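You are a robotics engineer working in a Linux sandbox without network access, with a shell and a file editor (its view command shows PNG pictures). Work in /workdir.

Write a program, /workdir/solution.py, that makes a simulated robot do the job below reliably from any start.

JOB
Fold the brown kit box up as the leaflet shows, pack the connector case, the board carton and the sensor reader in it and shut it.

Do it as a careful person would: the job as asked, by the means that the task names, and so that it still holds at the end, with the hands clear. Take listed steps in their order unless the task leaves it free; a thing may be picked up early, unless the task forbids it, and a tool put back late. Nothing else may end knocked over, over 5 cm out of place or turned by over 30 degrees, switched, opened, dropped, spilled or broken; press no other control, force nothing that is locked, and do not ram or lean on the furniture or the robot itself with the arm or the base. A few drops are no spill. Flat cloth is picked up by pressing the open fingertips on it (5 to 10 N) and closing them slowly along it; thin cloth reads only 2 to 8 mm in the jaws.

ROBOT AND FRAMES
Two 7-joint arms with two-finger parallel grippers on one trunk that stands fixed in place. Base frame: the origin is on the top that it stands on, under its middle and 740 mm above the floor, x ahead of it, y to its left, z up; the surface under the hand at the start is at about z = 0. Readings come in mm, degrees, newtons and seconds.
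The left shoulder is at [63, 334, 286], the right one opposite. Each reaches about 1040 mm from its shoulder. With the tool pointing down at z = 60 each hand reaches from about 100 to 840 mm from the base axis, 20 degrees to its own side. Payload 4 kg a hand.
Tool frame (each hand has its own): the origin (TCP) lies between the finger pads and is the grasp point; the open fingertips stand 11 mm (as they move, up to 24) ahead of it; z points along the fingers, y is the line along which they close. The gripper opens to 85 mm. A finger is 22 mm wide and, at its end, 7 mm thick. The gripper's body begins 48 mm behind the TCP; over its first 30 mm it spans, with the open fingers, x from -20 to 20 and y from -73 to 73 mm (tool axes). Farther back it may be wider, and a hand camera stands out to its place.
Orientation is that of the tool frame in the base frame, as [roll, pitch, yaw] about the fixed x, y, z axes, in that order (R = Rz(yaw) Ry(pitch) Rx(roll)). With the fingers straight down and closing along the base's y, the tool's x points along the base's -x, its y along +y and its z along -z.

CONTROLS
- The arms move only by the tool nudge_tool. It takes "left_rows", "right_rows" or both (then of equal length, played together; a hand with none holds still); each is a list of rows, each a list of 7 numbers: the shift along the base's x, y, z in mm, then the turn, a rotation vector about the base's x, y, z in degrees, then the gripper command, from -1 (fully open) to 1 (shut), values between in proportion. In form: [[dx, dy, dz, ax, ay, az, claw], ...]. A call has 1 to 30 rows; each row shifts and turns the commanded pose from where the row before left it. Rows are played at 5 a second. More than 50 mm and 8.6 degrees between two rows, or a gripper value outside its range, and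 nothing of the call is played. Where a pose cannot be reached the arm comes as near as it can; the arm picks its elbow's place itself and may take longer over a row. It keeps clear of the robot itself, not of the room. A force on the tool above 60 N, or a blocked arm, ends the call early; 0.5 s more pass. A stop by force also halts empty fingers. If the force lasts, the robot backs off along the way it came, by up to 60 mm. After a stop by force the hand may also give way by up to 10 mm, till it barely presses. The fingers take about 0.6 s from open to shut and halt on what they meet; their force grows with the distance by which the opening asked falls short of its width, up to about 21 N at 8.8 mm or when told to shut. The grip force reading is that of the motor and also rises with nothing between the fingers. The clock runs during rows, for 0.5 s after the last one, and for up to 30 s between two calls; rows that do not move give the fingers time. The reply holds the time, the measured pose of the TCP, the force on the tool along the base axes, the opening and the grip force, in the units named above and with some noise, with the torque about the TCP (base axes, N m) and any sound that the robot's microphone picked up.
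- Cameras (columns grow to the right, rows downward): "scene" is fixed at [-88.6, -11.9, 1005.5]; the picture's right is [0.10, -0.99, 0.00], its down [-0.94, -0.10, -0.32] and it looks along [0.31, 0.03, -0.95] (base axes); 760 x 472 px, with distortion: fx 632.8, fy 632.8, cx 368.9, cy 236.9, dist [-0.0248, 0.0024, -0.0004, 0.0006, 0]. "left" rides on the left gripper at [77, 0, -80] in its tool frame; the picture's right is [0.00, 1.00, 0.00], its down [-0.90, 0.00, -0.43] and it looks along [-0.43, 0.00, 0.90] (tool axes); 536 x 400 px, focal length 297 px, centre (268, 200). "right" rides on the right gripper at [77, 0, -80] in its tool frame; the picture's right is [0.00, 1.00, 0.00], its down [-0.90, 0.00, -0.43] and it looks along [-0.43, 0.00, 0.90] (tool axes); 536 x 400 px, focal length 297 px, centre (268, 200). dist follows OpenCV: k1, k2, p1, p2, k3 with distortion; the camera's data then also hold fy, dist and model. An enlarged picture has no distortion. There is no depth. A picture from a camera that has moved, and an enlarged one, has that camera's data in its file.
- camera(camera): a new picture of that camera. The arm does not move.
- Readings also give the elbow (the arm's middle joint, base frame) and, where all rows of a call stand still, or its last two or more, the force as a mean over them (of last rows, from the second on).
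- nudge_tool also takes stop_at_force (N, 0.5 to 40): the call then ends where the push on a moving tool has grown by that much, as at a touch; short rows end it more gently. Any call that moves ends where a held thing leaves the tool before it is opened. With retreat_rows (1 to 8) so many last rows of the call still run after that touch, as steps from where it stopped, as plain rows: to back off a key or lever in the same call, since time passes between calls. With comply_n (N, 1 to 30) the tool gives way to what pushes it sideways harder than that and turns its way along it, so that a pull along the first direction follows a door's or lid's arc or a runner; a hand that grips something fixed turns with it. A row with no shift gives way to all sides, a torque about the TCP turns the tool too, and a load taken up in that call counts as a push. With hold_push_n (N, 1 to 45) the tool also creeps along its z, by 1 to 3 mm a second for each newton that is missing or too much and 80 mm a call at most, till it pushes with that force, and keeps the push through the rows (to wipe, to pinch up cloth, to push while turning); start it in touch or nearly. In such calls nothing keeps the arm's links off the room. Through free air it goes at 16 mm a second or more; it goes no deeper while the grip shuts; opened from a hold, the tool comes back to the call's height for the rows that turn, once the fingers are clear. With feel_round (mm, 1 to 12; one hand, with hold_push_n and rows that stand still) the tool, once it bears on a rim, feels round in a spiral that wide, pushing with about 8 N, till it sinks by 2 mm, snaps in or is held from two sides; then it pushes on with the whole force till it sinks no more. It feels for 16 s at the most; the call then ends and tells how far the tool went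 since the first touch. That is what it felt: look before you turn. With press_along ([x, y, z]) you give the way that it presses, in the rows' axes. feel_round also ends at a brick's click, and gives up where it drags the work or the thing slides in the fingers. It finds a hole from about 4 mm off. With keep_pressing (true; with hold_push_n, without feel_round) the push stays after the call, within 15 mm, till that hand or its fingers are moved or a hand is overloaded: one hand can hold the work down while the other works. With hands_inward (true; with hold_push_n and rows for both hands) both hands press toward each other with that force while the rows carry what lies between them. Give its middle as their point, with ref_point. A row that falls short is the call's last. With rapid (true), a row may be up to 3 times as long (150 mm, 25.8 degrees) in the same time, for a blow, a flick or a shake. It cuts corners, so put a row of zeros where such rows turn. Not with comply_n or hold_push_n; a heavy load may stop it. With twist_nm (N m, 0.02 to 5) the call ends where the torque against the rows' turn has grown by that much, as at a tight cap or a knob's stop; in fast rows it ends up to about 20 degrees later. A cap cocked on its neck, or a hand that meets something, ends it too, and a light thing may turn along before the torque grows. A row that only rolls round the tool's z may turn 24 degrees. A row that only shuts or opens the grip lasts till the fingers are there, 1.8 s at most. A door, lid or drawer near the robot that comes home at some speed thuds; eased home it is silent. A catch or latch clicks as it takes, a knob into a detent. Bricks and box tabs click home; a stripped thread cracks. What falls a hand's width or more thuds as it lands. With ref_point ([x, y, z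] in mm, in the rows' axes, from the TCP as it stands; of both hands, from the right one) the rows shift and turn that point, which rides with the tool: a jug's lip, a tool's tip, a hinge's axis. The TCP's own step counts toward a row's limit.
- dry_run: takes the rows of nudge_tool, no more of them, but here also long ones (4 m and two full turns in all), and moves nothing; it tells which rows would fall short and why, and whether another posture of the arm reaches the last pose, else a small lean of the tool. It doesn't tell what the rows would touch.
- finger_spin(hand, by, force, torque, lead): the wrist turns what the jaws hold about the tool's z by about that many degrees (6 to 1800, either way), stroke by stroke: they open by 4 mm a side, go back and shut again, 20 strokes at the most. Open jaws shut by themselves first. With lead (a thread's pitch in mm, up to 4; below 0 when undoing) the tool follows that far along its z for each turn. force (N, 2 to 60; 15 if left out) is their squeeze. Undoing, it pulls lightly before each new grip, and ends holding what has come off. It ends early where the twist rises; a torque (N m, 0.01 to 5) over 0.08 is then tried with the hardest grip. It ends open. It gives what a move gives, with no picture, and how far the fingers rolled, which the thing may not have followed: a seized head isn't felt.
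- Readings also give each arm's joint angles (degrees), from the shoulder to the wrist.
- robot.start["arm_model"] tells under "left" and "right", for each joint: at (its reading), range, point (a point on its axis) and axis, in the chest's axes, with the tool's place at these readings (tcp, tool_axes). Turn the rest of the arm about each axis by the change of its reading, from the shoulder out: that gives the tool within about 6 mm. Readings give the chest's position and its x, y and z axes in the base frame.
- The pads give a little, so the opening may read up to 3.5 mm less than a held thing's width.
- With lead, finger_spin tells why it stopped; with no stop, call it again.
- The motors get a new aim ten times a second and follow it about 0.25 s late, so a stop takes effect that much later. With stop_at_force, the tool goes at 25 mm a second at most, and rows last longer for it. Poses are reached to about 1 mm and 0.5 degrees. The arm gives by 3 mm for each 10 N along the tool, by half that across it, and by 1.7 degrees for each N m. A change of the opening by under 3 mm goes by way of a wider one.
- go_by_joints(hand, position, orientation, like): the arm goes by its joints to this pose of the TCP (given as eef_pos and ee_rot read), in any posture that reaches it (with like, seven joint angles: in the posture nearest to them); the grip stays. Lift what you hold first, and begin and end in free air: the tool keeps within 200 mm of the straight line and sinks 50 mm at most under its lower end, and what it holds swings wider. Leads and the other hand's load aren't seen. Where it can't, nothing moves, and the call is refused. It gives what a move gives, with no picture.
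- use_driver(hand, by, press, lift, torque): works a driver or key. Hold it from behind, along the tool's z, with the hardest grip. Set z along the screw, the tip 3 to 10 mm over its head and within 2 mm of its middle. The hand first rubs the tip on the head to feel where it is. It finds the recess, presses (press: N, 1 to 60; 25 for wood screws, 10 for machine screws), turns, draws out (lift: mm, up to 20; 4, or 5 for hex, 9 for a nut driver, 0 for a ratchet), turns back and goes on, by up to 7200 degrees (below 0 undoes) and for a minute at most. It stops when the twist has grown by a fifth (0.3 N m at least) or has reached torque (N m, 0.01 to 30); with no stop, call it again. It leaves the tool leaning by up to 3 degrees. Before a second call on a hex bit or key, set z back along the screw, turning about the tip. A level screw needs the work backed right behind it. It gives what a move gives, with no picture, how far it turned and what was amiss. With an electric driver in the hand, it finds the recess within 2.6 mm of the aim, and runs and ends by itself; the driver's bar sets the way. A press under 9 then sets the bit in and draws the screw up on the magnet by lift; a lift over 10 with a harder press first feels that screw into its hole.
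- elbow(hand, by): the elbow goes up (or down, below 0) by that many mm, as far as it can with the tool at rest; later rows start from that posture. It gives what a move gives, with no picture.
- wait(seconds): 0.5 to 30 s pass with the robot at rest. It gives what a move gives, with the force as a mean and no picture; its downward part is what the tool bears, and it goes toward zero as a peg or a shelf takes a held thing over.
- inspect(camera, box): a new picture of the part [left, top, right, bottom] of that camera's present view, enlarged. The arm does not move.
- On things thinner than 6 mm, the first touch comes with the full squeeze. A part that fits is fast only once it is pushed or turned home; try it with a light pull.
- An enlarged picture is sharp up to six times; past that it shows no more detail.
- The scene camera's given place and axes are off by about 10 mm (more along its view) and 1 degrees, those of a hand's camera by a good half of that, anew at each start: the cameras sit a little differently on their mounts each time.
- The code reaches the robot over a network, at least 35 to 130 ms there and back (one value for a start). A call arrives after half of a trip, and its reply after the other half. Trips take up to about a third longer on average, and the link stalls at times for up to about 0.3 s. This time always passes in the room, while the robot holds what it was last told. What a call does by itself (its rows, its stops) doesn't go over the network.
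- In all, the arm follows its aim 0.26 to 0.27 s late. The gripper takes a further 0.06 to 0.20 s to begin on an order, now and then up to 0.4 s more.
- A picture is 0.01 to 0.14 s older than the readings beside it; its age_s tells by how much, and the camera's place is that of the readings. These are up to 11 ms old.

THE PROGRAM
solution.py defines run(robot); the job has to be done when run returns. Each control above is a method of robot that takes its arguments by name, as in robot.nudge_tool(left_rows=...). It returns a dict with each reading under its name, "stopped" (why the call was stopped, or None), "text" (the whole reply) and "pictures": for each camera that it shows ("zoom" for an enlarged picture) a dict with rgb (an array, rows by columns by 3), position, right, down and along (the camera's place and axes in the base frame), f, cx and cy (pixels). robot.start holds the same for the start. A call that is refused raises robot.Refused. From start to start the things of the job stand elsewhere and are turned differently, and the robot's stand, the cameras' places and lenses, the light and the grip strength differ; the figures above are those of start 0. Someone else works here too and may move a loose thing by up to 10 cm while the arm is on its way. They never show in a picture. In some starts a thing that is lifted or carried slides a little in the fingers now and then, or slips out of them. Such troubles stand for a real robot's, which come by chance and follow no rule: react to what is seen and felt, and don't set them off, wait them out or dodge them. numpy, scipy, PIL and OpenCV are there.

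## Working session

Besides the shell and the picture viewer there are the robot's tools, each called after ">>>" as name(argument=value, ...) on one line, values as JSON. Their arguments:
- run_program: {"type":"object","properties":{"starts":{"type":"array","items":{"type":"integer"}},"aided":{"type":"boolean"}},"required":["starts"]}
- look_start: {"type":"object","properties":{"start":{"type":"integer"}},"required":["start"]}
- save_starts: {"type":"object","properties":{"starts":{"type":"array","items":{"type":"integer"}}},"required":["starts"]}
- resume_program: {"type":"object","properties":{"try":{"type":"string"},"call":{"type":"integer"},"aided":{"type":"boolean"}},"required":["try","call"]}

Start 0 reads:
time: 0.0
left_eef_pos: [477.7, 400.2, 294.8]
left_ee_rot: [-180.0, 0.0, -180.0]
left_ft_force: [-0.8, 0.1, -0.2]
left_wrist_torque: [-0.03, 0.04, 0.0]
left_width: 85.0
left_finger_force: 0.1
left_joint angles: [38.2, 29.8, 76.0, 90.6, -29.1, 82.6, -140.2]
left_elbow: [238.7, 203.7, 649.8]
right_eef_pos: [374.3, -37.0, 317.0]
right_ee_rot: [-180.0, 0.0, -180.0]
right_ft_force: [0.5, 1.1, 0.8]
right_wrist_torque: [-0.01, -0.03, 0.01]
right_width: 85.4
right_finger_force: 0.1
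right_joint angles: [37.9, 17.1, -6.8, 84.4, 2.0, 78.6, 135.2]
right_elbow: [161.7, -260.1, 687.8]
chest position: [-0.1, 0.1, 285.8]
chest axes: [[1.0, 0.0, 0.0], [0.0, 1.0, 0.0], [0.0, 0.0, 1.0]]
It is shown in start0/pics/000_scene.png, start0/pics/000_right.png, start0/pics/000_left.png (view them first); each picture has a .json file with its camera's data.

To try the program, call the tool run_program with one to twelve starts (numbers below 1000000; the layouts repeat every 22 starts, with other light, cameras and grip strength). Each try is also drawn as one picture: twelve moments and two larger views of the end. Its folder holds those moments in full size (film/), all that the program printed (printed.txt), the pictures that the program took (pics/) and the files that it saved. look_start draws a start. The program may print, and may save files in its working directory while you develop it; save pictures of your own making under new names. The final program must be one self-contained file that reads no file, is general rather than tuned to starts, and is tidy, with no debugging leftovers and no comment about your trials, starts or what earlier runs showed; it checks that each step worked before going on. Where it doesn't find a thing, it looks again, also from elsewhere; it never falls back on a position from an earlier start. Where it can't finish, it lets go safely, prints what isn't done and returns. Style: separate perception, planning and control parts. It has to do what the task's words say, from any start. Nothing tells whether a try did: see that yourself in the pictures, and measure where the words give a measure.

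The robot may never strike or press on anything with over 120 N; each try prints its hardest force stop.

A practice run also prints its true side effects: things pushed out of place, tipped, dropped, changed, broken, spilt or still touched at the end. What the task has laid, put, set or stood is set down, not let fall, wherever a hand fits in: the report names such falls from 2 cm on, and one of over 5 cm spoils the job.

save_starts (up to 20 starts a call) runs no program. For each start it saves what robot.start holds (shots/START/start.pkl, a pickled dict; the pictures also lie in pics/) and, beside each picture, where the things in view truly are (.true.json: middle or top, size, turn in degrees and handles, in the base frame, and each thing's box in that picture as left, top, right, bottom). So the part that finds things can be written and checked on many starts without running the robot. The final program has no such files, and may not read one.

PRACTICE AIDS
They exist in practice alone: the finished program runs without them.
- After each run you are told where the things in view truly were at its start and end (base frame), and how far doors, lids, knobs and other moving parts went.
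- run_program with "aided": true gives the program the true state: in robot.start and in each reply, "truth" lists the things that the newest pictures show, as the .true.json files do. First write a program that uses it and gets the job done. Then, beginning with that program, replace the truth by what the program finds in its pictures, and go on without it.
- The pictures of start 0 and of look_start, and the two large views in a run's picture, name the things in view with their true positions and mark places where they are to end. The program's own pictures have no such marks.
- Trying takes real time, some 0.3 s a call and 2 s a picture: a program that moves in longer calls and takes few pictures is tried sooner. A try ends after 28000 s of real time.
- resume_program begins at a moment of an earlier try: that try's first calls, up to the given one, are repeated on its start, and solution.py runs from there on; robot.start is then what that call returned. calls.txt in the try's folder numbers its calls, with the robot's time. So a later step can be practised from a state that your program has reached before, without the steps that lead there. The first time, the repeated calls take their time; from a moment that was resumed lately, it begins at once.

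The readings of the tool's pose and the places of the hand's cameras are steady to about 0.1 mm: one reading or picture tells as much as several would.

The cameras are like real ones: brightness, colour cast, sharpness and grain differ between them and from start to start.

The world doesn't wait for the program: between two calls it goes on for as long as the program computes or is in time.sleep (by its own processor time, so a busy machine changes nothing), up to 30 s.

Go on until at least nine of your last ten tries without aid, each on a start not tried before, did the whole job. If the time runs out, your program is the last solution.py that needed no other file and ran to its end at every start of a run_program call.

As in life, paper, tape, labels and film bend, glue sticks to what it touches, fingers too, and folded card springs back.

```bash
cd /workdir; ls -laR . | head -50; cat start0/pics/*.json; nproc; free -g; python3 -V
```

```text
.:
total 16
drwxr-xr-x  4 agent agent 4096 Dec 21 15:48 .
drwxr-xr-x 22 root  root  4096 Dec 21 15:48 ..
drwxr-xr-x  2 agent agent 4096 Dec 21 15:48 pics
drwxr-xr-x  3 agent agent 4096 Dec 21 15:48 start0

./pics:
total 8
drwxr-xr-x 2 agent agent 4096 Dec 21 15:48 .
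drwxr-xr-x 4 agent agent 4096 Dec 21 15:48 ..

./start0:
total 12
drwxr-xr-x 3 agent agent 4096 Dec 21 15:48 .
drwxr-xr-x 4 agent agent 4096 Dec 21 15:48 ..
drwxr-xr-x 2 agent agent 4096 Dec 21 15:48 pics

./start0/pics:
total 948
drwxr-xr-x 2 agent agent   4096 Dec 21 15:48 .
drwxr-xr-x 3 agent agent   4096 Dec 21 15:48 ..
-rw-r--r-- 1 agent agent    194 Jan  1  1970 000_left.json
-rw-r--r-- 1 agent agent 210613 Jan  1  1970 000_left.png
-rw-r--r-- 1 agent agent    193 Jan  1  1970 000_right.json
-rw-r--r-- 1 agent agent 275489 Jan  1  1970 000_right.png
-rw-r--r-- 1 agent agent    273 Jan  1  1970 000_scene.json
-rw-r--r-- 1 agent agent 454899 Jan  1  1970 000_scene.png
{"position": [401.1, 400.7, 374.8], "right": [0.0031, 1.0, -0.0002], "down": [0.9022, -0.0027, 0.4313], "along": [0.4313, -0.0015, -0.9022], "f": 297.0, "cx": 268.0, "cy": 200.0, "age_s": 0.035}{"position": [297.4, -36.9, 396.1], "right": [0.003, 1.0, -0.0004], "down": [0.9025, -0.0025, 0.4306], "along": [0.4306, -0.0017, -0.9025], "f": 297.0, "cx": 268.0, "cy": 200.0, "age_s": 0.027}{"position": [-88.6, -11.9, 1005.5], "right": [0.1033, -0.9947, 0.0], "down": [-0.9436, -0.098, -0.3163], "along": [0.3146, 0.0327, -0.9487], "f": 632.8, "cx": 368.9, "cy": 236.9, "fy": 632.8, "dist": [-0.0248, 0.0024, -0.0004, 0.0006, 0], "model": "radial", "age_s": 0.02}2
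               total        used        free      shared  buff/cache   available
Mem:               3           0           3           0           0           3
Swap:              0           0           0
Python 3.13.15
```

View /workdir/start0/pics/000_scene.png

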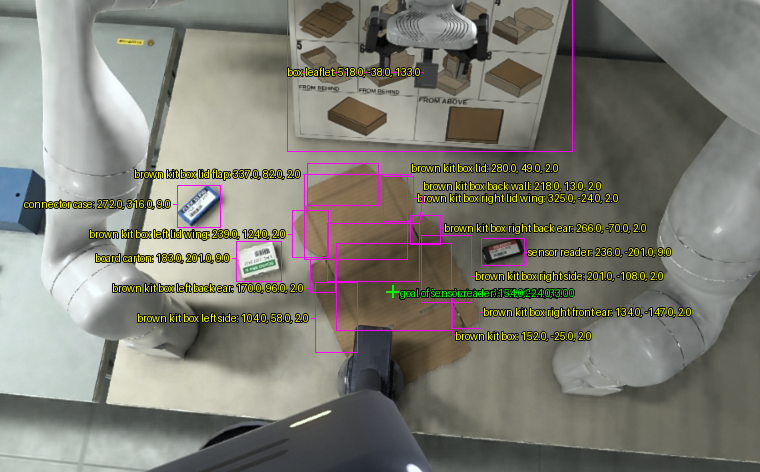

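View /workdir/start0/pics/000_right.png

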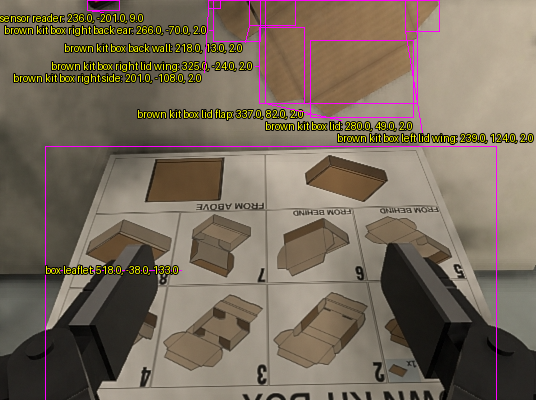

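View /workdir/start0/pics/000_left.png

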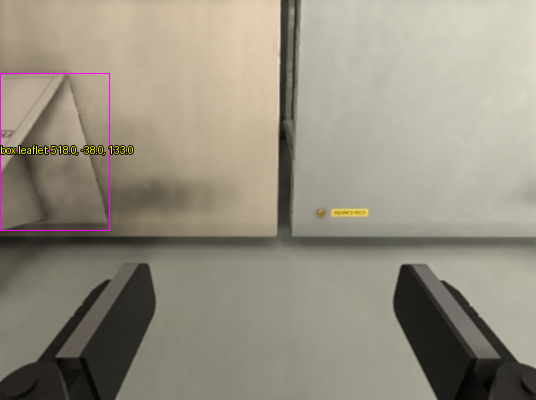

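>>> save_starts(starts=[0,1,2,3,4,5,6,7,8,9,10,11,12,13,14,15,16,17,18,19])

```text
shots/0: start.pkl, pics/000_scene.true.json, pics/000_right.true.json, pics/000_left.true.json
shots/1: start.pkl, pics/000_scene.true.json, pics/000_right.true.json, pics/000_left.true.json
shots/2: start.pkl, pics/000_scene.true.json, pics/000_right.true.json, pics/000_left.true.json
shots/3: start.pkl, pics/000_scene.true.json, pics/000_right.true.json, pics/000_left.true.json
shots/4: start.pkl, pics/000_scene.true.json, pics/000_right.true.json, pics/000_left.true.json
shots/5: start.pkl, pics/000_scene.true.json, pics/000_right.true.json, pics/000_left.true.json
shots/6: start.pkl, pics/000_scene.true.json, pics/000_right.true.json, pics/000_left.true.json
shots/7: start.pkl, pics/000_scene.true.json, pics/000_right.true.json, pics/000_left.true.json
shots/8: start.pkl, pics/000_scene.true.json, pics/000_right.true.json, pics/000_left.true.json
shots/9: start.pkl, pics/000_scene.true.json, pics/000_right.true.json, pics/000_left.true.json
shots/10: start.pkl, pics/000_scene.true.json, pics/000_right.true.json, pics/000_left.true.json
shots/11: start.pkl, pics/000_scene.true.json, pics/000_right.true.json, pics/000_left.true.json
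shots/12: start.pkl, pics/000_scene.true.json, pics/000_right.true.json, pics/000_left.true.json
shots/13: start.pkl, pics/000_scene.true.json, pics/000_right.true.json, pics/000_left.true.json
shots/14: start.pkl, pics/000_scene.true.json, pics/000_right.true.json, pics/000_left.true.json
shots/15: start.pkl, pics/000_scene.true.json, pics/000_right.true.json, pics/000_left.true.json
shots/16: start.pkl, pics/000_scene.true.json, pics/000_right.true.json, pics/000_left.true.json
shots/17: start.pkl, pics/000_scene.true.json, pics/000_right.true.json, pics/000_left.true.json
shots/18: start.pkl, pics/000_scene.true.json, pics/000_right.true.json, pics/000_left.true.json
shots/19: start.pkl, pics/000_scene.true.json, pics/000_right.true.json, pics/000_left.true.json
```

>>> save_starts(starts=[20,21])

```text
shots/20: start.pkl, pics/000_scene.true.json, pics/000_right.true.json, pics/000_left.true.json
shots/21: start.pkl, pics/000_scene.true.json, pics/000_right.true.json, pics/000_left.true.json
```

```bash
cd /workdir; cat shots/0/pics/000_scene.true.json; python3 -c "
import pickle
s=pickle.load(open('shots/0/start.pkl','rb'))
for k,v in s.items():
    if k=='pictures':
        for c,p in v.items(): print(c,{a:(b.shape if hasattr(b,'shape') and a=='rgb' else b) for a,b in p.items()})
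    else: print(k,repr(v))
"; pip list 2>/dev/null
```

```text
{"time_s": 0.0, "things": [{"name": "brown kit box", "centre": [152.0, -25.0, 2.0], "size": [153.0, 113.0, 3.0], "yaw": -60.0, "tilt": 0, "foot_top_z": [0.0, 3.0], "box": [336, 243, 451, 330]}, {"name": "connector case", "centre": [272.0, 316.0, 9.0], "size": [32.0, 70.0, 17.0], "yaw": -127.0, "tilt": 0, "foot_top_z": [0.0, 17.0], "box": [177, 185, 220, 227]}, {"name": "brown kit box inside", "top": [154.0, -24.0, 3.0], "size": [126.0, 76.0], "yaw": -60.0}, {"name": "board carton", "centre": [183.0, 201.0, 9.0], "size": [48.0, 62.0, 17.0], "yaw": 22.0, "tilt": 0, "foot_top_z": [0.0, 17.0], "box": [236, 241, 281, 281]}, {"name": "sensor reader", "centre": [236.0, -201.0, 9.0], "size": [28.0, 66.0, 17.0], "yaw": -159.0, "tilt": 0, "foot_top_z": [0.0, 17.0], "box": [481, 238, 524, 265]}, {"name": "box leaflet", "centre": [518.0, -38.0, 133.0], "size": [420.0, 193.0, 265.0], "yaw": -89.0, "tilt": 0, "foot_top_z": [0.0, 265.0], "box": [287, -11, 572, 151]}, {"name": "brown kit box right lid wing", "centre": [325.0, -24.0, 2.0], "handles": [[337.0, -28.0, 2.0]], "moves": "turns", "axis": [-0.86, -0.5, 0.0], "pivot": [316.0, -13.0, 2.0], "now": 0.0, "shut_open": [90.0, 0.0], "box": [383, 176, 413, 221]}, {"name": "brown kit box right back ear", "centre": [266.0, -70.0, 2.0], "handles": [[278.0, -58.0, 2.0]], "moves": "turns", "axis": [0.5, -0.86, 0.0], "pivot": [247.0, -82.0, 2.0], "now": 0.0, "shut_open": [90.0, 0.0], "box": [410, 215, 440, 244]}, {"name": "brown kit box lid flap", "centre": [337.0, 82.0, 2.0], "handles": [[344.0, 86.0, 2.0]], "moves": "turns", "axis": [0.5, -0.86, 0.0], "pivot": [324.0, 75.0, 2.0], "now": 0.0, "shut_open": [90.0, 0.0], "box": [307, 163, 378, 205]}, {"name": "brown kit box lid", "centre":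 [280.0, 49.0, 2.0], "moves": "turns", "axis": [0.5, -0.86, 0.0], "pivot": [235.0, 23.0, 2.0], "now": -0.0, "shut_open": [90.0, 0.0], "box": [304, 174, 407, 259]}, {"name": "brown kit box back wall", "centre": [218.0, 13.0, 2.0], "moves": "turns", "axis": [0.5, -0.86, 0.0], "pivot": [201.0, 3.0, 2.0], "now": -0.0, "shut_open": [90.0, 0.0], "box": [327, 223, 419, 281]}, {"name": "brown kit box right side", "centre": [201.0, -108.0, 2.0], "moves": "turns", "axis": [-0.86, -0.5, 0.0], "pivot": [191.0, -91.0, 2.0], "now": 0.0, "shut_open": [90.0, 0.0], "box": [421, 235, 471, 302]}, {"name": "brown kit box left lid wing", "centre": [239.0, 124.0, 2.0], "handles": [[242.0, 136.0, 2.0]], "moves": "turns", "axis": [0.86, 0.5, 0.0], "pivot": [244.0, 111.0, 2.0], "now": 0.0, "shut_open": [90.0, 0.0], "box": [292, 210, 328, 257]}, {"name": "brown kit box left back ear", "centre": [170.0, 96.0, 2.0], "handles": [[188.0, 97.0, 2.0]], "moves": "turns", "axis": [0.5, -0.86, 0.0], "pivot": [150.0, 85.0, 2.0], "now": 0.0, "shut_open": [90.0, 0.0], "box": [310, 259, 335, 292]}, {"name": "brown kit box right front ear", "centre": [134.0, -147.0, 2.0], "handles": [[116.0, -153.0, 2.0]], "moves": "turns", "axis": [-0.5, 0.86, 0.0], "pivot": [155.0, -136.0, 2.0], "now": -0.0, "shut_open": [90.0, 0.0], "box": [452, 291, 479, 328]}, {"name": "brown kit box left side", "centre": [104.0, 58.0, 2.0], "moves": "turns", "axis": [0.86, 0.5, 0.0], "pivot": [114.0, 41.0, 2.0], "now": 0.0, "shut_open": [90.0, 0.0], "box": [315, 282, 357, 352]}]}stopped None
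text 'time: 0.0\nleft_eef_pos: [477.7, 400.2, 294.8]\nleft_ee_rot: [-180.0, 0.0, -180.0]\nleft_ft_force: [-0.8, 0.1, -0.2]\nleft_wrist_torque: [-0.03, 0.04, 0.0]\nleft_width: 85.0\nleft_finger_force: 0.1\nleft_joint angles: [38.2, 29.8, 76.0, 90.6, -29.1, 82.6, -140.2]\nleft_elbow: [238.7, 203.7, 649.8]\nright_eef_pos: [374.3, -37.0, 317.0]\nright_ee_rot: [-180.0, 0.0, -180.0]\nright_ft_force: [0.5, 1.1, 0.8]\nright_wrist_torque: [-0.01, -0.03, 0.01]\nright_width: 85.4\nright_finger_force: 0.1\nright_joint angles: [37.9, 17.1, -6.8, 84.4, 2.0, 78.6, 135.2]\nright_elbow: [161.7, -260.1, 687.8]\nchest position: [-0.1, 0.1, 285.8]\nchest axes: [[1.0, 0.0, 0.0], [0.0, 1.0, 0.0], [0.0, 0.0, 1.0]]'
time 0.0
left_eef_pos [477.7, 400.2, 294.8]
left_ee_rot [-180.0, 0.0, -180.0]
left_ft_force [-0.8, 0.1, -0.2]
left_wrist_torque [-0.03, 0.04, 0.0]
left_width 85.0
left_finger_force 0.1
left_joint angles [38.2, 29.8, 76.0, 90.6, -29.1, 82.6, -140.2]
left_elbow [238.7, 203.7, 649.8]
right_eef_pos [374.3, -37.0, 317.0]
right_ee_rot [-180.0, 0.0, -180.0]
right_ft_force [0.5, 1.1, 0.8]
right_wrist_torque [-0.01, -0.03, 0.01]
right_width 85.4
right_finger_force 0.1
right_joint angles [37.9, 17.1, -6.8, 84.4, 2.0, 78.6, 135.2]
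right_elbow [161.7, -260.1, 687.8]
chest position [-0.1, 0.1, 285.8]
chest axes [[1.0, 0.0, 0.0], [0.0, 1.0, 0.0], [0.0, 0.0, 1.0]]
scene {'position': array([ -88.6,  -11.9, 1005.5]), 'right': array([ 0.1033, -0.9947,  0.    ]), 'down': array([-0.9436, -0.098 , -0.3163]), 'along': array([ 0.3146,  0.0327, -0.9487]), 'f': 632.8, 'cx': 368.9, 'cy': 236.9, 'fy': 632.8, 'dist': array([-0.0248,  0.0024, -0.0004,  0.0006,  0.    ]), 'model': 'radial', 'age_s': 0.02, 'rgb': (472, 760, 3)}
right {'position': array([297.4, -36.9, 396.1]), 'right': array([ 3.e-03,  1.e+00, -4.e-04]), 'down': array([ 0.9025, -0.0025,  0.4306]), 'along': array([ 0.4306, -0.0017, -0.9025]), 'f': 297.0, 'cx': 268.0, 'cy': 200.0, 'age_s': 0.027, 'rgb': (400, 536, 3)}
left {'position': array([401.1, 400.7, 374.8]), 'right': array([ 3.1e-03,  1.0e+00, -2.0e-04]), 'down': array([ 0.9022, -0.0027,  0.4313]), 'along': array([ 0.4313, -0.0015, -0.9022]), 'f': 297.0, 'cx': 268.0, 'cy': 200.0, 'age_s': 0.035, 'rgb': (400, 536, 3)}
arm_model {'left': {'at': [38.23, 29.78, 75.98, 90.57, -29.08, 82.57, -140.17], 'range': [[-175.0, 175.0], [-126.0, 126.0], [-175.0, 175.0], [2.0, 145.0], [-175.0, 175.0], [-117.0, 117.0], [-175.0, 175.0]], 'point': [[60.0, 330.0, -128.3], [63.3, 334.2, 0.0], [149.3, 274.6, 182.6], [234.7, 205.4, 362.2], [396.7, 333.2, 332.2], [477.5, 400.3, 318.6], [477.7, 400.2, 151.1]], 'axis': [[0.0, 0.0, -1.0], [0.6189, 0.7855, 0.0], [0.3901, -0.3074, 0.868], [-0.5116, 0.7114, 0.4819], [0.7617, 0.635, -0.1289], [-0.6404, 0.7681, -0.0002], [0.0003, 0.0001, -1.0]], 'slides': [False, False, False, False, False, False, False], 'tcp': [477.7, 400.2, 9.1], 'tool_axes': [[-1.0, 0.0002, -0.0003], [0.0002, 1.0, 0.0001], [0.0003, 0.0001, -1.0]]}, 'right': {'at': [37.87, 17.07, -6.8, 84.41, 2.03, 78.63, 135.23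], 'range': [[-175.0, 175.0], [-126.0, 126.0], [-175.0, 175.0], [2.0, 145.0], [-175.0, 175.0], [-117.0, 117.0], [-175.0, 175.0]], 'point': [[60.0, -330.0, -128.3], [63.3, -334.2, 0.0], [116.0, -301.4, 201.1], [160.2, -258.9, 402.5], [300.9, -110.4, 361.7], [374.5, -37.1, 340.8], [374.4, -37.0, 173.4]], 'axis': [[0.0, 0.0, 1.0], [-0.6139, 0.7894, 0.0], [-0.2317, -0.1802, -0.956], [-0.699, 0.7143, 0.0348], [-0.696, -0.6906, 0.1969], [-0.7043, 0.7099, 0.0], [-0.0002, -0.0002, 1.0]], 'slides': [False, False, False, False, False, False, False], 'tcp': [374.4, -37.0, 31.3], 'tool_axes': [[-1.0, -0.0001, -0.0002], [-0.0001, 1.0, 0.0002], [0.0002, 0.0002, -1.0]]}}
```

```bash
cd /workdir; mkdir -p v; python3 -c "
import cv2,numpy as np
ims=[cv2.imread(f'shots/{i}/pics/000_scene.png') for i in range(22)]
for k in range(0,22,6):
    g=ims[k:k+6]
    while len(g)<6: g.append(np.zeros_like(ims[0]))
    cv2.imwrite(f'v/m{k}.png',np.vstack([np.hstack(g[0:2]),np.hstack(g[2:4]),np.hstack(g[4:6])]))
"
```

```text
(no output)
```

View /workdir/v/m0.png

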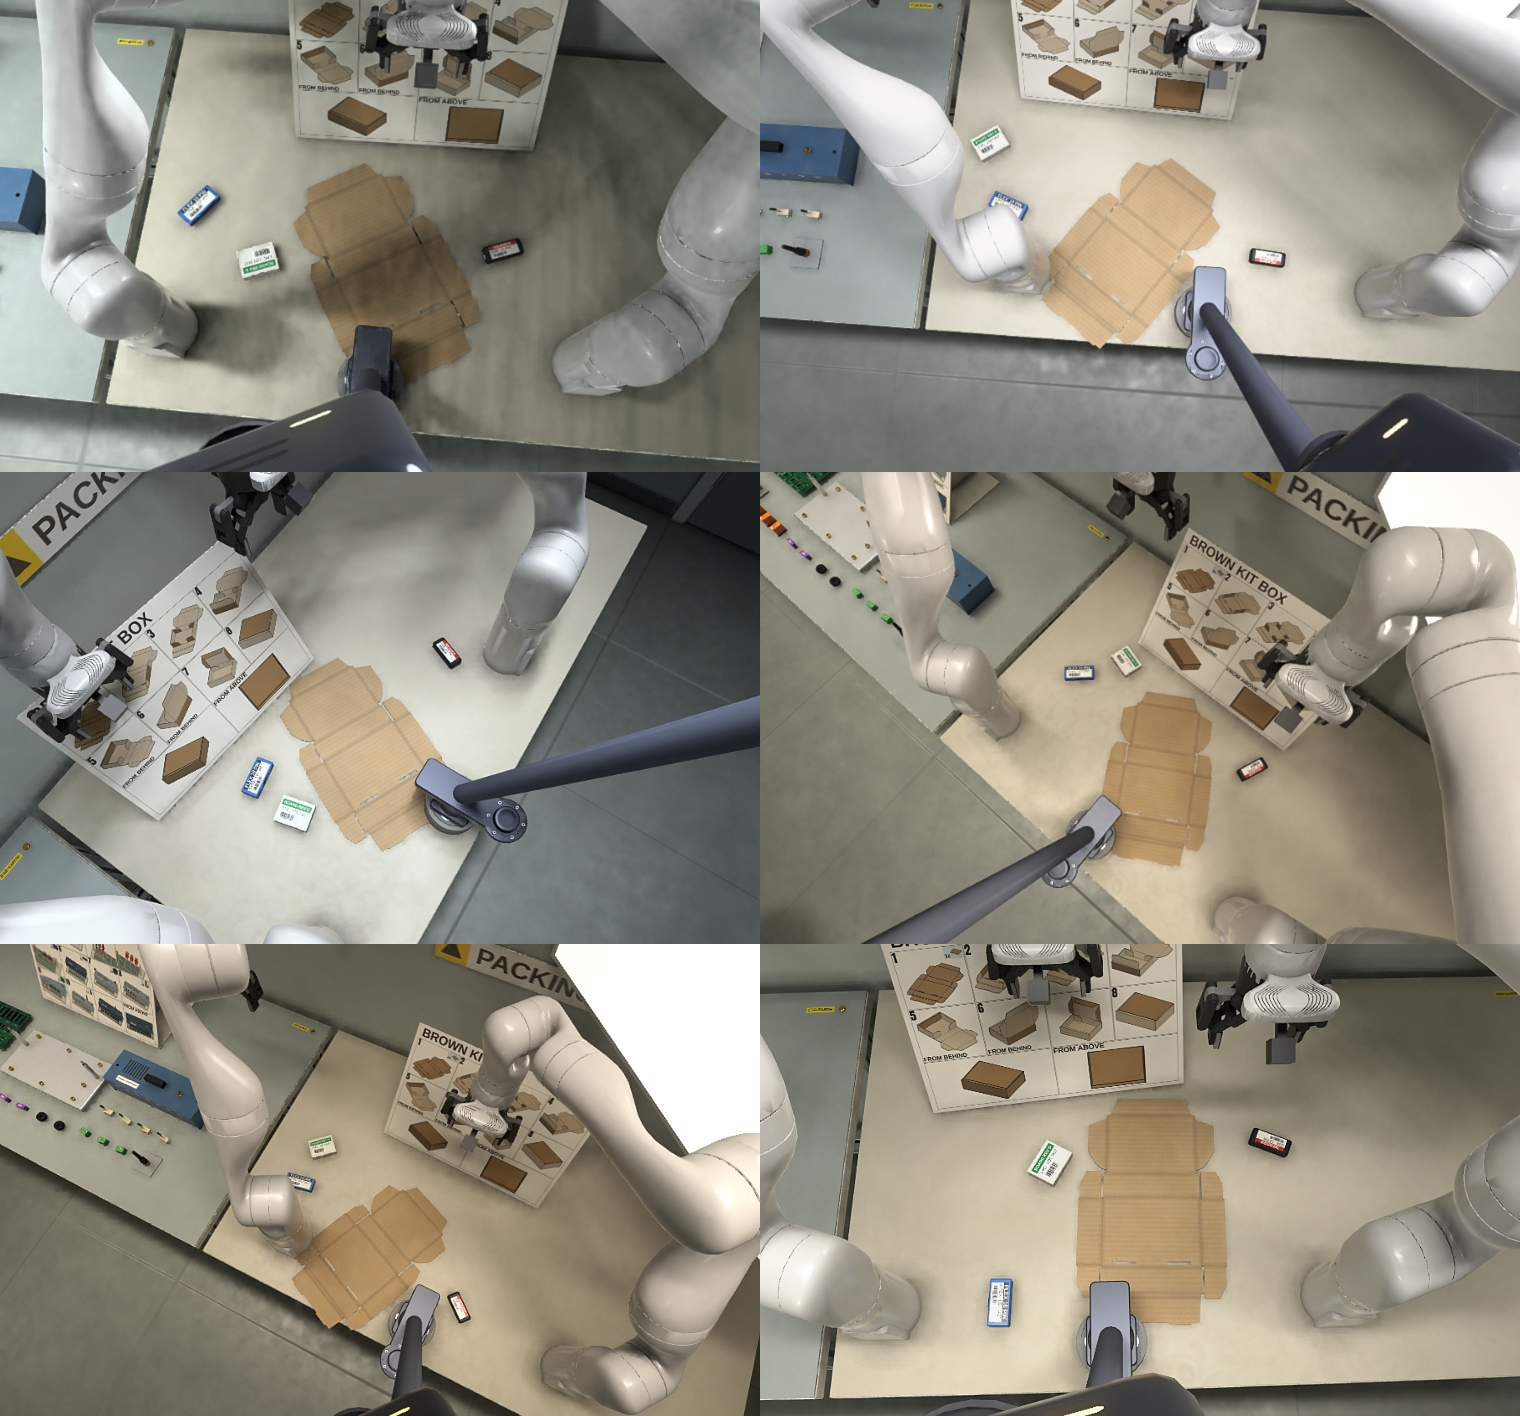

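View /workdir/v/m6.png

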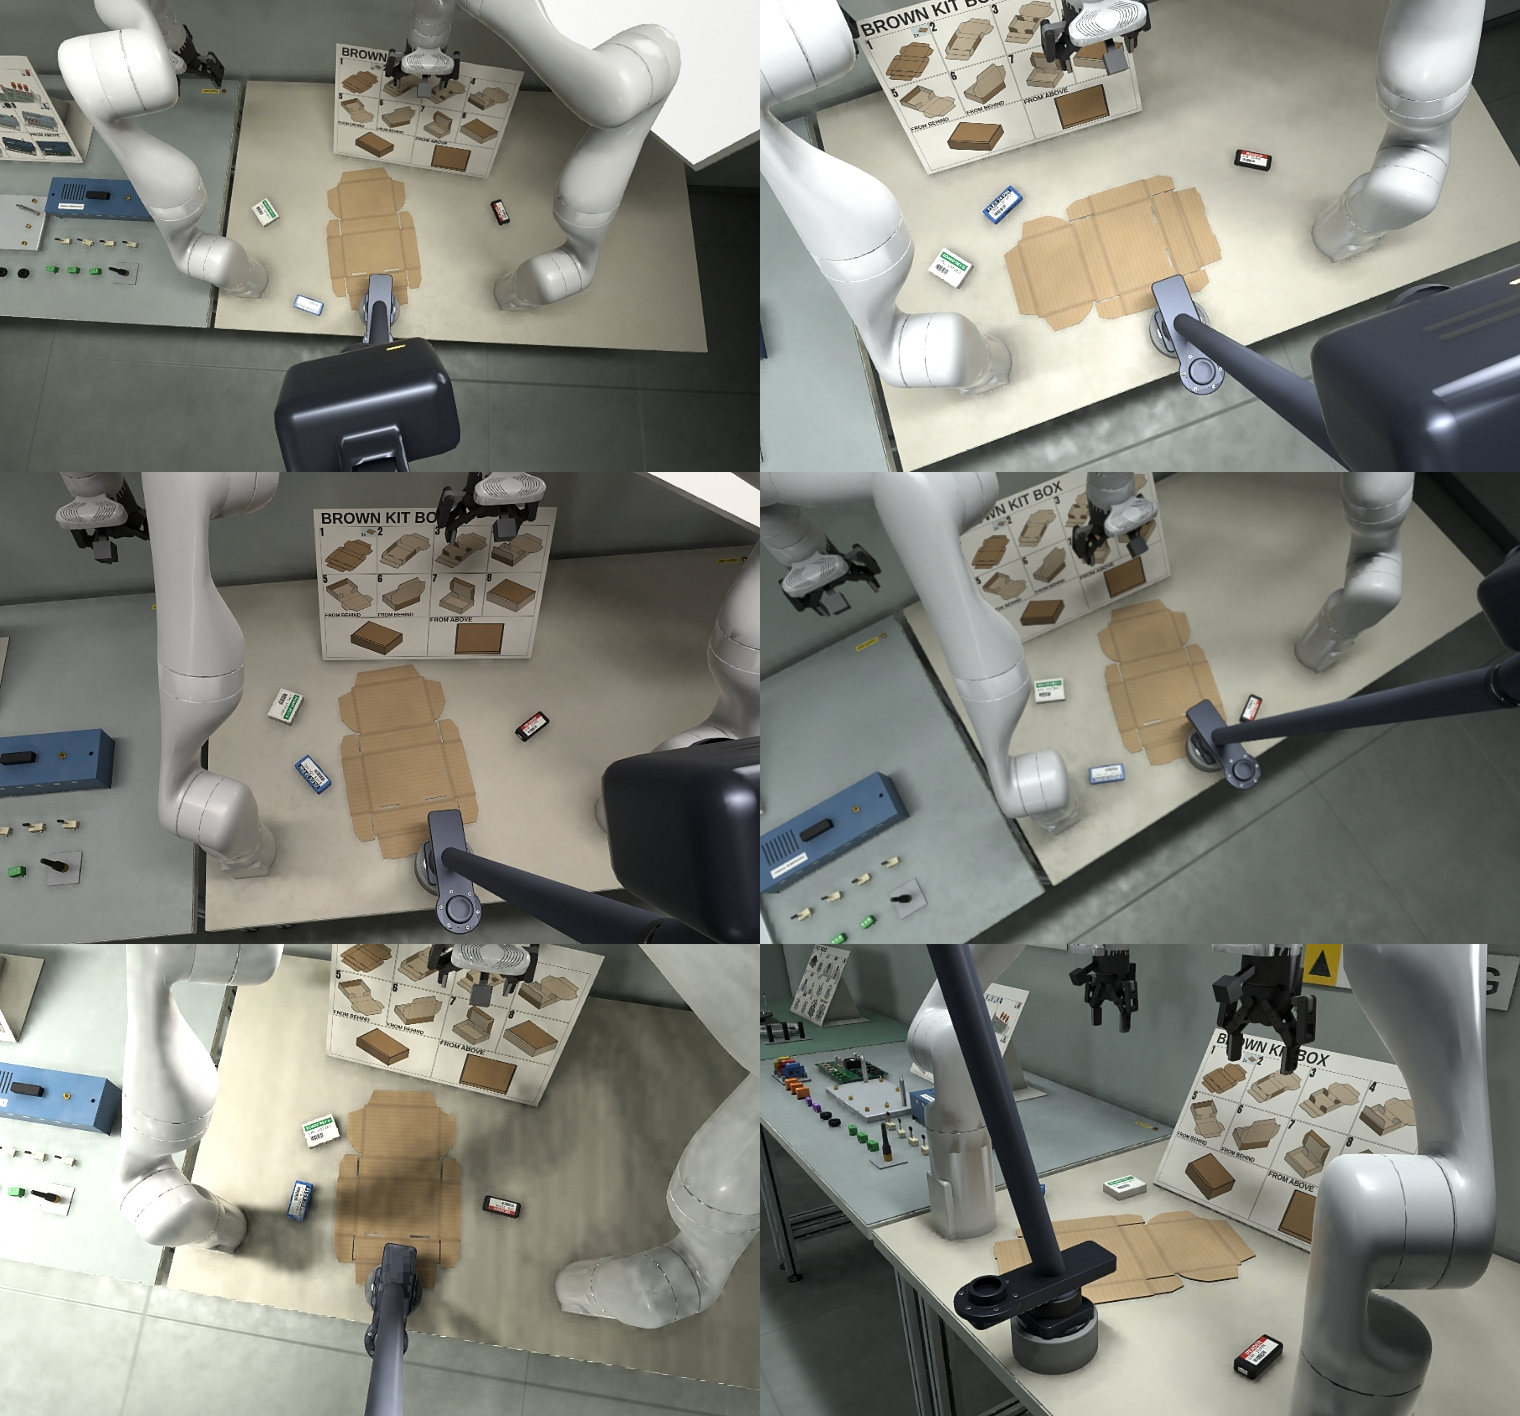

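```bash
cd /workdir; python3 -c "
import json,pickle
for i in range(22):
    t=json.load(open(f'shots/{i}/pics/000_scene.true.json'))['things']
    s=pickle.load(open(f'shots/{i}/start.pkl','rb'))
    d={x['name']:x for x in t}
    print(i,end=' ')
    for n in ['brown kit box','connector case','board carton','sensor reader','box leaflet']:
        if n in d: print(n[:5],[int(a) for a in d[n]['centre'][:2]],[int(a) for a in d[n]['size']],int(d[n]['yaw']),end=' | ')
    print([n for n in d if not n.startswith('brown') and n not in ['connector case','board carton','sensor reader','box leaflet']], s['left_eef_pos'],s['right_eef_pos'],s['chest position'])
"
```

```text
0 brown [152, -25] [153, 113, 3] -60 | conne [272, 316] [32, 70, 17] -127 | board [183, 201] [48, 62, 17] 22 | senso [236, -201] [28, 66, 17] -159 | box l [518, -38] [420, 193, 265] -89 | [] [477.7, 400.2, 294.8] [374.3, -37.0, 317.0] [-0.1, 0.1, 285.8]
1 brown [78, 160] [153, 113, 3] -125 | conne [178, 377] [32, 70, 17] 160 | board [300, 427] [48, 62, 17] -144 | senso [112, -118] [28, 66, 17] -5 | box l [488, 164] [420, 193, 265] -92 | ['hub hood'] [435.9, 613.1, 266.9] [374.5, 34.5, 248.4] [-0.0, -0.1, 285.8]
2 brown [158, 11] [153, 113, 3] -115 | conne [323, 147] [32, 70, 17] -168 | board [228, 163] [48, 62, 17] 104 | senso [160, -264] [28, 66, 17] 66 | box l [498, 87] [420, 193, 265] -96 | [] [502.0, 208.5, 236.5] [443.0, -124.1, 329.0] [-0.1, 0.0, 285.7]
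3 brown [154, -48] [153, 113, 3] -60 | conne [257, 265] [32, 70, 17] -138 | board [351, 198] [48, 62, 17] 164 | senso [328, -178] [28, 66, 17] 67 | box l [504, 0] [420, 193, 265] -90 | [] [482.2, 250.1, 321.4] [351.4, -134.3, 341.7] [0.0, -0.1, 285.8]
4 brown [69, 165] [153, 113, 3] -115 | conne [184, 381] [32, 70, 17] -169 | board [291, 377] [48, 62, 17] -137 | senso [80, -81] [28, 66, 17] 139 | box l [483, 42] [420, 193, 265] -93 | ['hub hood'] [419.7, 624.5, 285.2] [372.6, 50.9, 243.4] [-0.2, 0.0, 285.7]
5 brown [169, -64] [153, 113, 3] -92 | conne [64, 165] [32, 70, 17] 88 | board [285, 93] [48, 62, 17] -120 | senso [311, -263] [28, 66, 17] -24 | box l [499, 90] [420, 193, 265] -84 | [] [454.5, 70.8, 232.7] [327.9, -184.3, 297.9] [0.1, -0.1, 285.9]
6 brown [146, 22] [153, 113, 3] -80 | conne [3, 176] [32, 70, 17] -16 | board [238, 309] [48, 62, 17] 127 | senso [267, -304] [28, 66, 17] -68 | box l [483, -78] [420, 193, 265] -97 | ['hub hood'] [457.5, 427.9, 258.5] [455.3, -63.1, 287.7] [0.1, 0.0, 285.9]
7 brown [167, 18] [153, 113, 3] -2 | conne [320, 218] [32, 70, 17] -154 | board [239, 339] [48, 62, 17] 129 | senso [242, -243] [28, 66, 17] 148 | box l [514, 119] [420, 193, 265] -92 | [] [534.2, 380.5, 261.7] [376.1, -4.6, 294.5] [-0.0, -0.0, 285.9]
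8 brown [168, 41] [153, 113, 3] -86 | conne [187, 213] [32, 70, 17] -55 | board [329, 258] [48, 62, 17] 63 | senso [242, -207] [28, 66, 17] -148 | box l [504, -36] [420, 193, 265] -95 | ['hub hood'] [501.0, 461.2, 276.9] [450.4, -91.5, 314.0] [-0.0, 0.0, 285.9]
9 brown [147, 15] [153, 113, 3] -106 | conne [65, 210] [32, 70, 17] -24 | board [283, 220] [48, 62, 17] 156 | senso [23, -122] [28, 66, 17] 32 | box l [498, 42] [420, 193, 265] -94 | [] [524.5, 453.0, 252.4] [376.2, 5.9, 245.4] [0.3, -0.1, 285.7]
10 brown [148, 14] [153, 113, 3] -83 | conne [132, 195] [32, 70, 17] 86 | board [269, 181] [48, 62, 17] -150 | senso [180, -172] [28, 66, 17] -5 | box l [500, -17] [420, 193, 265] -96 | [] [509.2, 338.5, 247.0] [457.6, -45.8, 268.9] [0.0, -0.0, 285.8]
11 brown [159, 128] [153, 113, 3] -115 | conne [187, 338] [32, 70, 17] 137 | board [334, 268] [48, 62, 17] -94 | senso [163, -170] [28, 66, 17] -83 | box l [500, 54] [420, 193, 265] -87 | ['hub hood'] [521.6, 542.1, 232.8] [374.6, 34.1, 279.8] [0.1, 0.0, 285.8]
12 brown [131, 4] [153, 113, 3] -83 | conne [276, 326] [32, 70, 17] -15 | board [158, 235] [48, 62, 17] -81 | senso [177, -177] [28, 66, 17] 169 | box l [493, 21] [420, 193, 265] -96 | ['hub hood'] [511.4, 551.5, 239.0] [376.2, -11.3, 266.7] [-0.1, 0.0, 285.8]
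13 brown [138, -8] [153, 113, 3] -108 | conne [306, 97] [32, 70, 17] 104 | board [308, 235] [48, 62, 17] -98 | senso [199, -285] [28, 66, 17] -37 | box l [491, -30] [420, 193, 265] -90 | [] [419.1, 189.3, 271.3] [349.2, -140.0, 313.1] [0.1, 0.1, 285.9]
14 brown [124, 28] [153, 113, 3] -92 | conne [286, 216] [32, 70, 17] -98 | board [139, 225] [48, 62, 17] 130 | senso [204, -179] [28, 66, 17] 123 | box l [485, 51] [420, 193, 265] -88 | [] [421.8, 343.1, 320.3] [458.6, -32.4, 254.8] [0.1, -0.1, 285.8]
15 brown [168, -56] [153, 113, 3] -78 | conne [160, 123] [32, 70, 17] 104 | board [306, 220] [48, 62, 17] 128 | senso [304, -218] [28, 66, 17] 88 | box l [492, -4] [420, 193, 265] -84 | [] [433.8, 152.8, 334.6] [336.6, -167.8, 292.4] [0.1, -0.0, 285.8]
16 brown [94, 139] [153, 113, 3] -90 | conne [192, 318] [32, 70, 17] -4 | board [242, 431] [48, 62, 17] 134 | senso [191, -109] [28, 66, 17] 135 | box l [490, 121] [420, 193, 265] -84 | ['hub hood'] [444.8, 554.4, 241.5] [373.9, 40.8, 323.0] [0.0, -0.1, 285.7]
17 brown [176, -1] [153, 113, 3] -98 | conne [243, 218] [32, 70, 17] -1 | board [123, 188] [48, 62, 17] 168 | senso [52, -188] [28, 66, 17] 93 | box l [512, 126] [420, 193, 265] -89 | [] [432.4, 329.8, 320.6] [457.6, -45.7, 238.6] [-0.1, -0.1, 285.7]
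18 brown [146, 130] [153, 113, 3] -116 | conne [254, 303] [32, 70, 17] 160 | board [348, 370] [48, 62, 17] 163 | senso [286, -95] [28, 66, 17] 136 | box l [483, 94] [420, 193, 265] -80 | [] [435.7, 450.7, 334.6] [376.2, 3.5, 269.8] [-0.0, 0.1, 285.6]
19 brown [140, -18] [153, 113, 3] -93 | conne [161, 313] [32, 70, 17] 82 | board [168, 188] [48, 62, 17] -129 | senso [245, -329] [28, 66, 17] 17 | box l [482, -37] [420, 193, 265] -98 | [] [541.5, 271.7, 240.1] [444.5, -118.5, 272.3] [0.1, -0.1, 285.7]
20 brown [147, 22] [153, 113, 3] -103 | conne [313, 151] [32, 70, 17] 88 | board [247, 246] [48, 62, 17] 127 | senso [178, -184] [28, 66, 17] 16 | box l [487, 43] [420, 193, 265] -91 | [] [448.4, 307.3, 297.1] [456.5, -55.3, 260.2] [-0.1, 0.1, 285.7]
21 brown [151, 26] [153, 113, 3] -108 | conne [208, 262] [32, 70, 17] -3 | board [322, 240] [48, 62, 17] 1 | senso [128, -153] [28, 66, 17] 111 | box l [481, -58] [420, 193, 265] -90 | ['hub hood'] [475.2, 459.4, 276.9] [458.1, -39.5, 256.4] [-0.0, 0.1, 285.8]
```

```bash
cd /workdir; cat > solution.py <<'EOF'
import numpy as np, cv2, json, os, sys
def run(robot):
    print(os.getcwd(), sys.version)
    print([m for m in dir(robot) if not m.startswith('_')])
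    t = robot.start.get('truth')
    print(type(t))
    print(json.dumps(t)[:200])
    r = robot.nudge_tool(right_rows=[[0,-30,0,0,0,0,-1]]*8)
    print(r['text']); print(r.keys(), r.get('pictures',{}).keys())
    r = robot.inspect(camera='scene', box=[310,30,440,150])
    print(r['text'])
    r = robot.inspect(camera='scene', box=[430,30,560,150])
    r = robot.inspect(camera='scene', box=[310,100,440,200])
    r = robot.inspect(camera='scene', box=[430,100,560,200])
    r = robot.inspect(camera='scene', box=[320,180,500,400])
    print(json.dumps(r.get('truth')))
EOF
```

```text
(no output)
```

>>> run_program(starts=[8], aided=true)

```text
start 8: the program ran to its end; ended at 2 s after 6 calls; force stops 0; side effects: none; picture: runs/003_start8/film.png
truly, at the start (base frame, mm): brown kit box middle [168.0, 41.0, 2.0], turned -86.0 degrees; connector case middle [187.0, 213.0, 9.0], turned -55.0 degrees; brown kit box inside top [170.0, 41.0, 3.0], turned -86.0 degrees; board carton middle [329.0, 258.0, 9.0], turned 63.0 degrees; sensor reader middle [242.0, -207.0, 9.0], turned -148.0 degrees; box leaflet middle [504.0, -36.0, 133.0], turned -95.0 degrees; brown kit box right lid wing middle [324.0, -34.0, 2.0], turned to 0.0 degrees (shut 90.0, open 0.0); brown kit box lid flap middle [381.0, 57.0, 2.0], turned to 0.0 degrees (shut 90.0, open 0.0); brown kit box lid middle [315.0, 52.0, 2.0], turned to -0.0 degrees (shut 90.0, open 0.0); brown kit box right back ear middle [251.0, -49.0, 2.0], turned to 0.0 degrees (shut 90.0, open 0.0); brown kit box back wall middle [244.0, 47.0, 2.0], turned to -0.0 degrees (shut 90.0, open 0.0); brown kit box left lid wing middle [311.0, 138.0, 2.0], turned to 0.0 degrees (shut 90.0, open 0.0);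 brown kit box right side middle [175.0, -55.0, 2.0], turned to 0.0 degrees (shut 90.0, open 0.0); hub hood middle [245.0, 725.0, 40.0], turned -90.0 degrees; brown kit box left back ear middle [236.0, 142.0, 2.0], turned to 0.0 degrees (shut 90.0, open 0.0)
truly, at the end (base frame, mm): brown kit box middle [168.0, 41.0, 2.0], turned -86.0 degrees; connector case middle [187.0, 213.0, 9.0], turned -55.0 degrees; brown kit box inside top [170.0, 41.0, 3.0], turned -86.0 degrees; board carton middle [329.0, 258.0, 9.0], turned 63.0 degrees; sensor reader middle [242.0, -207.0, 9.0], turned -148.0 degrees; box leaflet middle [504.0, -36.0, 133.0], turned -95.0 degrees; brown kit box right lid wing middle [324.0, -34.0, 2.0], turned to 0.0 degrees (shut 90.0, open 0.0); brown kit box lid flap middle [381.0, 57.0, 2.0], turned to 0.0 degrees (shut 90.0, open 0.0); brown kit box right back ear middle [251.0, -49.0, 2.0], turned to 0.0 degrees (shut 90.0, open 0.0); brown kit box lid middle [315.0, 52.0, 2.0], turned to -0.0 degrees (shut 90.0, open 0.0); brown kit box back wall middle [244.0, 47.0, 2.0], turned to -0.0 degrees (shut 90.0, open 0.0); brown kit box right side middle [175.0, -55.0, 2.0], turned to 0.0 degrees (shut 90.0, open 0.0); hub hood middle [245.0, 725.0, 40.0], turned -90.0 degrees; brown kit box left lid wing middle [311.0, 138.0, 2.0], turned to 0.0 degrees (shut 90.0, open 0.0)
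truly, parts that move: brown kit box right lid wing turns from 90 (shut) to 0 (open) degrees: 0 at the start, 0 to 0 on the way, 0 at the end; brown kit box lid flap turns from 90 (shut) to 0 (open) degrees: 0 at the start, 0 to 0 on the way, 0 at the end; brown kit box lid turns from 90 (shut) to 0 (open) degrees: -0 at the start, -0 to -0 on the way, -0 at the end; brown kit box right back ear turns from 90 (shut) to 0 (open) degrees: 0 at the start, 0 to 0 on the way, 0 at the end; brown kit box back wall turns from 90 (shut) to 0 (open) degrees: -0 at the start, -0 to -0 on the way, -0 at the end; brown kit box left lid wing turns from 90 (shut) to 0 (open) degrees: 0 at the start, 0 to 0 on the way, 0 at the end; brown kit box right side turns from 90 (shut) to 0 (open) degrees: 0 at the start, 0 to 0 on the way, 0 at the end; brown kit box left back ear turns from 90 (shut) to 0 (open) degrees: 0 at the start, 0 to 0 on the way, 0 at the end
ss of base, trunk or arm so far', 'stops so far', 'stopped in row 4 (right hand)', 'truth', 'pictures']) dict_keys([])
3.92 times; it has an f, cx and cy of its own
[{"name": "brown kit box", "centre": [168.0, 41.0, 2.0], "size": [153.0, 113.0, 3.0], "yaw": -86.0, "tilt": 0, "foot_top_z": [0.0, 3.0]}, {"name": "connector case", "centre": [187.0, 213.0, 9.0], "size": [32.0, 70.0, 17.0], "yaw": -55.0, "tilt": 0, "foot_top_z": [0.0, 17.0]}, {"name": "brown kit box inside", "top": [170.0, 41.0, 3.0], "size": [126.0, 76.0], "yaw": -86.0}, {"name": "board carton", "centre": [329.0, 258.0, 9.0], "size": [48.0, 62.0, 17.0], "yaw": 63.0, "tilt": 0, "foot_top_z": [0.0, 17.0]}, {"name": "sensor reader", "centre": [242.0, -207.0, 9.0], "size": [28.0, 66.0, 17.0], "yaw": -148.0, "tilt": 0, "foot_top_z": [0.0, 17.0]}, {"name": "box leaflet",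 "centre": [504.0, -36.0, 133.0], "size": [420.0, 193.0, 265.0], "yaw": -95.0, "tilt": 0, "foot_top_z": [0.0, 265.0]}, {"name": "brown kit box right lid wing", "centre": [324.0, -34.0, 2.0], "handles": [[333.0, -42.0, 2.0]], "moves": "turns", "axis": [-1.0, -0.07, 0.0], "pivot": [321.0, -20.0, 2.0], "now": 0.0, "shut_open": [90.0, 0.0]}, {"name": "brown kit box lid flap", "centre": [381.0, 57.0, 2.0], "handles": [[389.0, 58.0, 2.0]], "moves": "turns", "axis": [0.07, -1.0, 0.0], "pivot": [366.0, 56.0, 2.0], "now": 0.0, "shut_open": [90.0, 0.0]}, {"name": "brown kit box right back ear", "centre": [251.0, -49.0, 2.0], "handles": [[267.0, -44.0, 2.0]], "moves": "turns", "axis": [0.07, -1.0, 0.0], "pivot": [229.0, -51.0, 2.0], "now": 0.0, "shut_open": [90.0, 0.0]}, {"name": "brown kit box lid", "centre": [315.0, 52.0, 2.0], "moves": "turns", "axis": [0.07, -1.0, 0.0], "pivot": [264.0, 48.0, 2.0], "now": -0.0, "shut_open": [90.0, 0.0]}, {"name": "brown kit box back wall", "centre": [244.0, 47.0, 2.0], "moves": "turns", "axis": [0.07, -1.0, 0.0], "pivot": [225.0, 45.0, 2.0], "now": -0.0, "shut_open": [90.0, 0.0]}, {"name": "brown kit box right side", "centre": [175.0, -55.0, 2.0], "moves": "turns", "axis": [-1.0, -0.07, 0.0], "pivot": [174.0, -35.0, 2.0], "now": 0.0, "shut_open": [90.0, 0.0]}, {"name": "hub hood", "centre": [245.0, 725.0, 40.0], "size": [276.0, 94.0, 81.0], "yaw": -90.0, "tilt": 0, "foot_top_z": [0.0, 81.0]}, {"name": "brown kit box left lid wing", "centre": [311.0, 138.0, 2.0], "handles": [[319.0, 148.0, 2.0]], "moves": "turns", "axis": [1.0, 0.07, 0.0], "pivot": [310.0, 124.0, 2.0], "now": 0.0, "shut_open": [90.0, 0.0]}]
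```

```bash
cd /workdir; ls -R runs/003_start8; cut -c1-400 runs/003_start8/printed.txt; cat runs/003_start8/calls.txt
```

```text
runs/003_start8:
calls.txt
film
film.png
pics
printed.txt
solution.py

runs/003_start8/film:
00_0s.png
01_0s.png
02_0s.png
03_0s.png
04_0s.png
05_0s.png
06_2s.png
07_2s.png
08_2s.png
09_2s.png
10_2s.png
11_2s.png

runs/003_start8/pics:
000_left.json
000_left.png
000_right.json
000_right.png
000_scene.json
000_scene.png
002_zoom.json
002_zoom.png
003_zoom.json
003_zoom.png
004_zoom.json
004_zoom.png
005_zoom.json
005_zoom.png
006_zoom.json
006_zoom.png
/workdir/runs/003_start8 3.13.15 (main, Aug  5 2026, 12:25:43) [GCC 15.3.0]
['Refused', 'start']
<class 'list'>
[{"name": "brown kit box", "centre": [168.0, 41.0, 2.0], "size": [153.0, 113.0, 3.0], "yaw": -86.0, "tilt": 0, "foot_top_z": [0.0, 3.0]}, {"name": "connector case", "centre": [187.0, 213.0, 9.0], "siz
time: 1.3
left_eef_pos: [501.2, 461.0, 276.7]
left_ee_rot: [-180.0, 0.0, 179.9]
left_ft_force: [-0.6, -0.4, 0.0]
left_wrist_torque: [-0.01, 0.0, 0.02]
left_width: 85.3
left_finger_force: 0.0
left_joint angles: [23.6, 32.9, 67.5, 86.0, -30.5, 81.4, -134.8]
left_elbow: [277.9, 245.6, 638.8]
right_eef_pos: [442.2, -148.9, 315.5]
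right_ee_rot: [-179.8, 0.0, -177.8]
right_ft_force: [-0.3, -0.1, 0.0]
right_wrist_torque: [0.0, 0.01, 0.01]
right_width: 85.2
right_finger_force: 0.0
right_joint angles: [10.6, 17.3, -20.2, 85.5, 6.2, 78.4, 151.0]
right_elbow: [183.7, -312.3, 685.8]
right joints allow a turn about the tool's z of: [360.0, -30.0]
the right forearm leant on something, up to 36 N
chest position: [-0.0, -0.1, 285.9]
chest axes: [[1.0, -0.0001, 0.0], [0.0001, 1.0, 0.0], [0.0, 0.0, 1.0]]
hardest press of base, trunk or arm so far: 35 N
stops so far: 1
stopped in row 4 (right hand): the arm was blocked; the commanded pose is now the measured one
dict_keys(['stopped', 'text', 'time', 'left_eef_pos', 'left_ee_rot', 'left_ft_force', 'left_wrist_torque', 'left_width', 'left_finger_force', 'left_joint angles', 'left_elbow', 'right_eef_pos', 'right_ee_rot', 'right_ft_force', 'right_wrist_torque', 'right_width', 'right_finger_force', 'right_joint angles', 'right_elbow', "right joints allow a turn about the tool's z of", 'the right forearm leant 
3.92 times; it has an f, cx and cy of its own
[{"name": "brown kit box", "centre": [168.0, 41.0, 2.0], "size": [153.0, 113.0, 3.0], "yaw": -86.0, "tilt": 0, "foot_top_z": [0.0, 3.0]}, {"name": "connector case", "centre": [187.0, 213.0, 9.0], "size": [32.0, 70.0, 17.0], "yaw": -55.0, "tilt": 0, "foot_top_z": [0.0, 17.0]}, {"name": "brown kit box inside", "top": [170.0, 41.0, 3.0], "size": [126.0, 76.0], "yaw": -86.0}, {"name": "board carton", 
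1 1.3 s nudge_tool
2 1.4 s inspect
3 1.5 s inspect
4 1.5 s inspect
5 1.6 s inspect
6 1.6 s inspect
```

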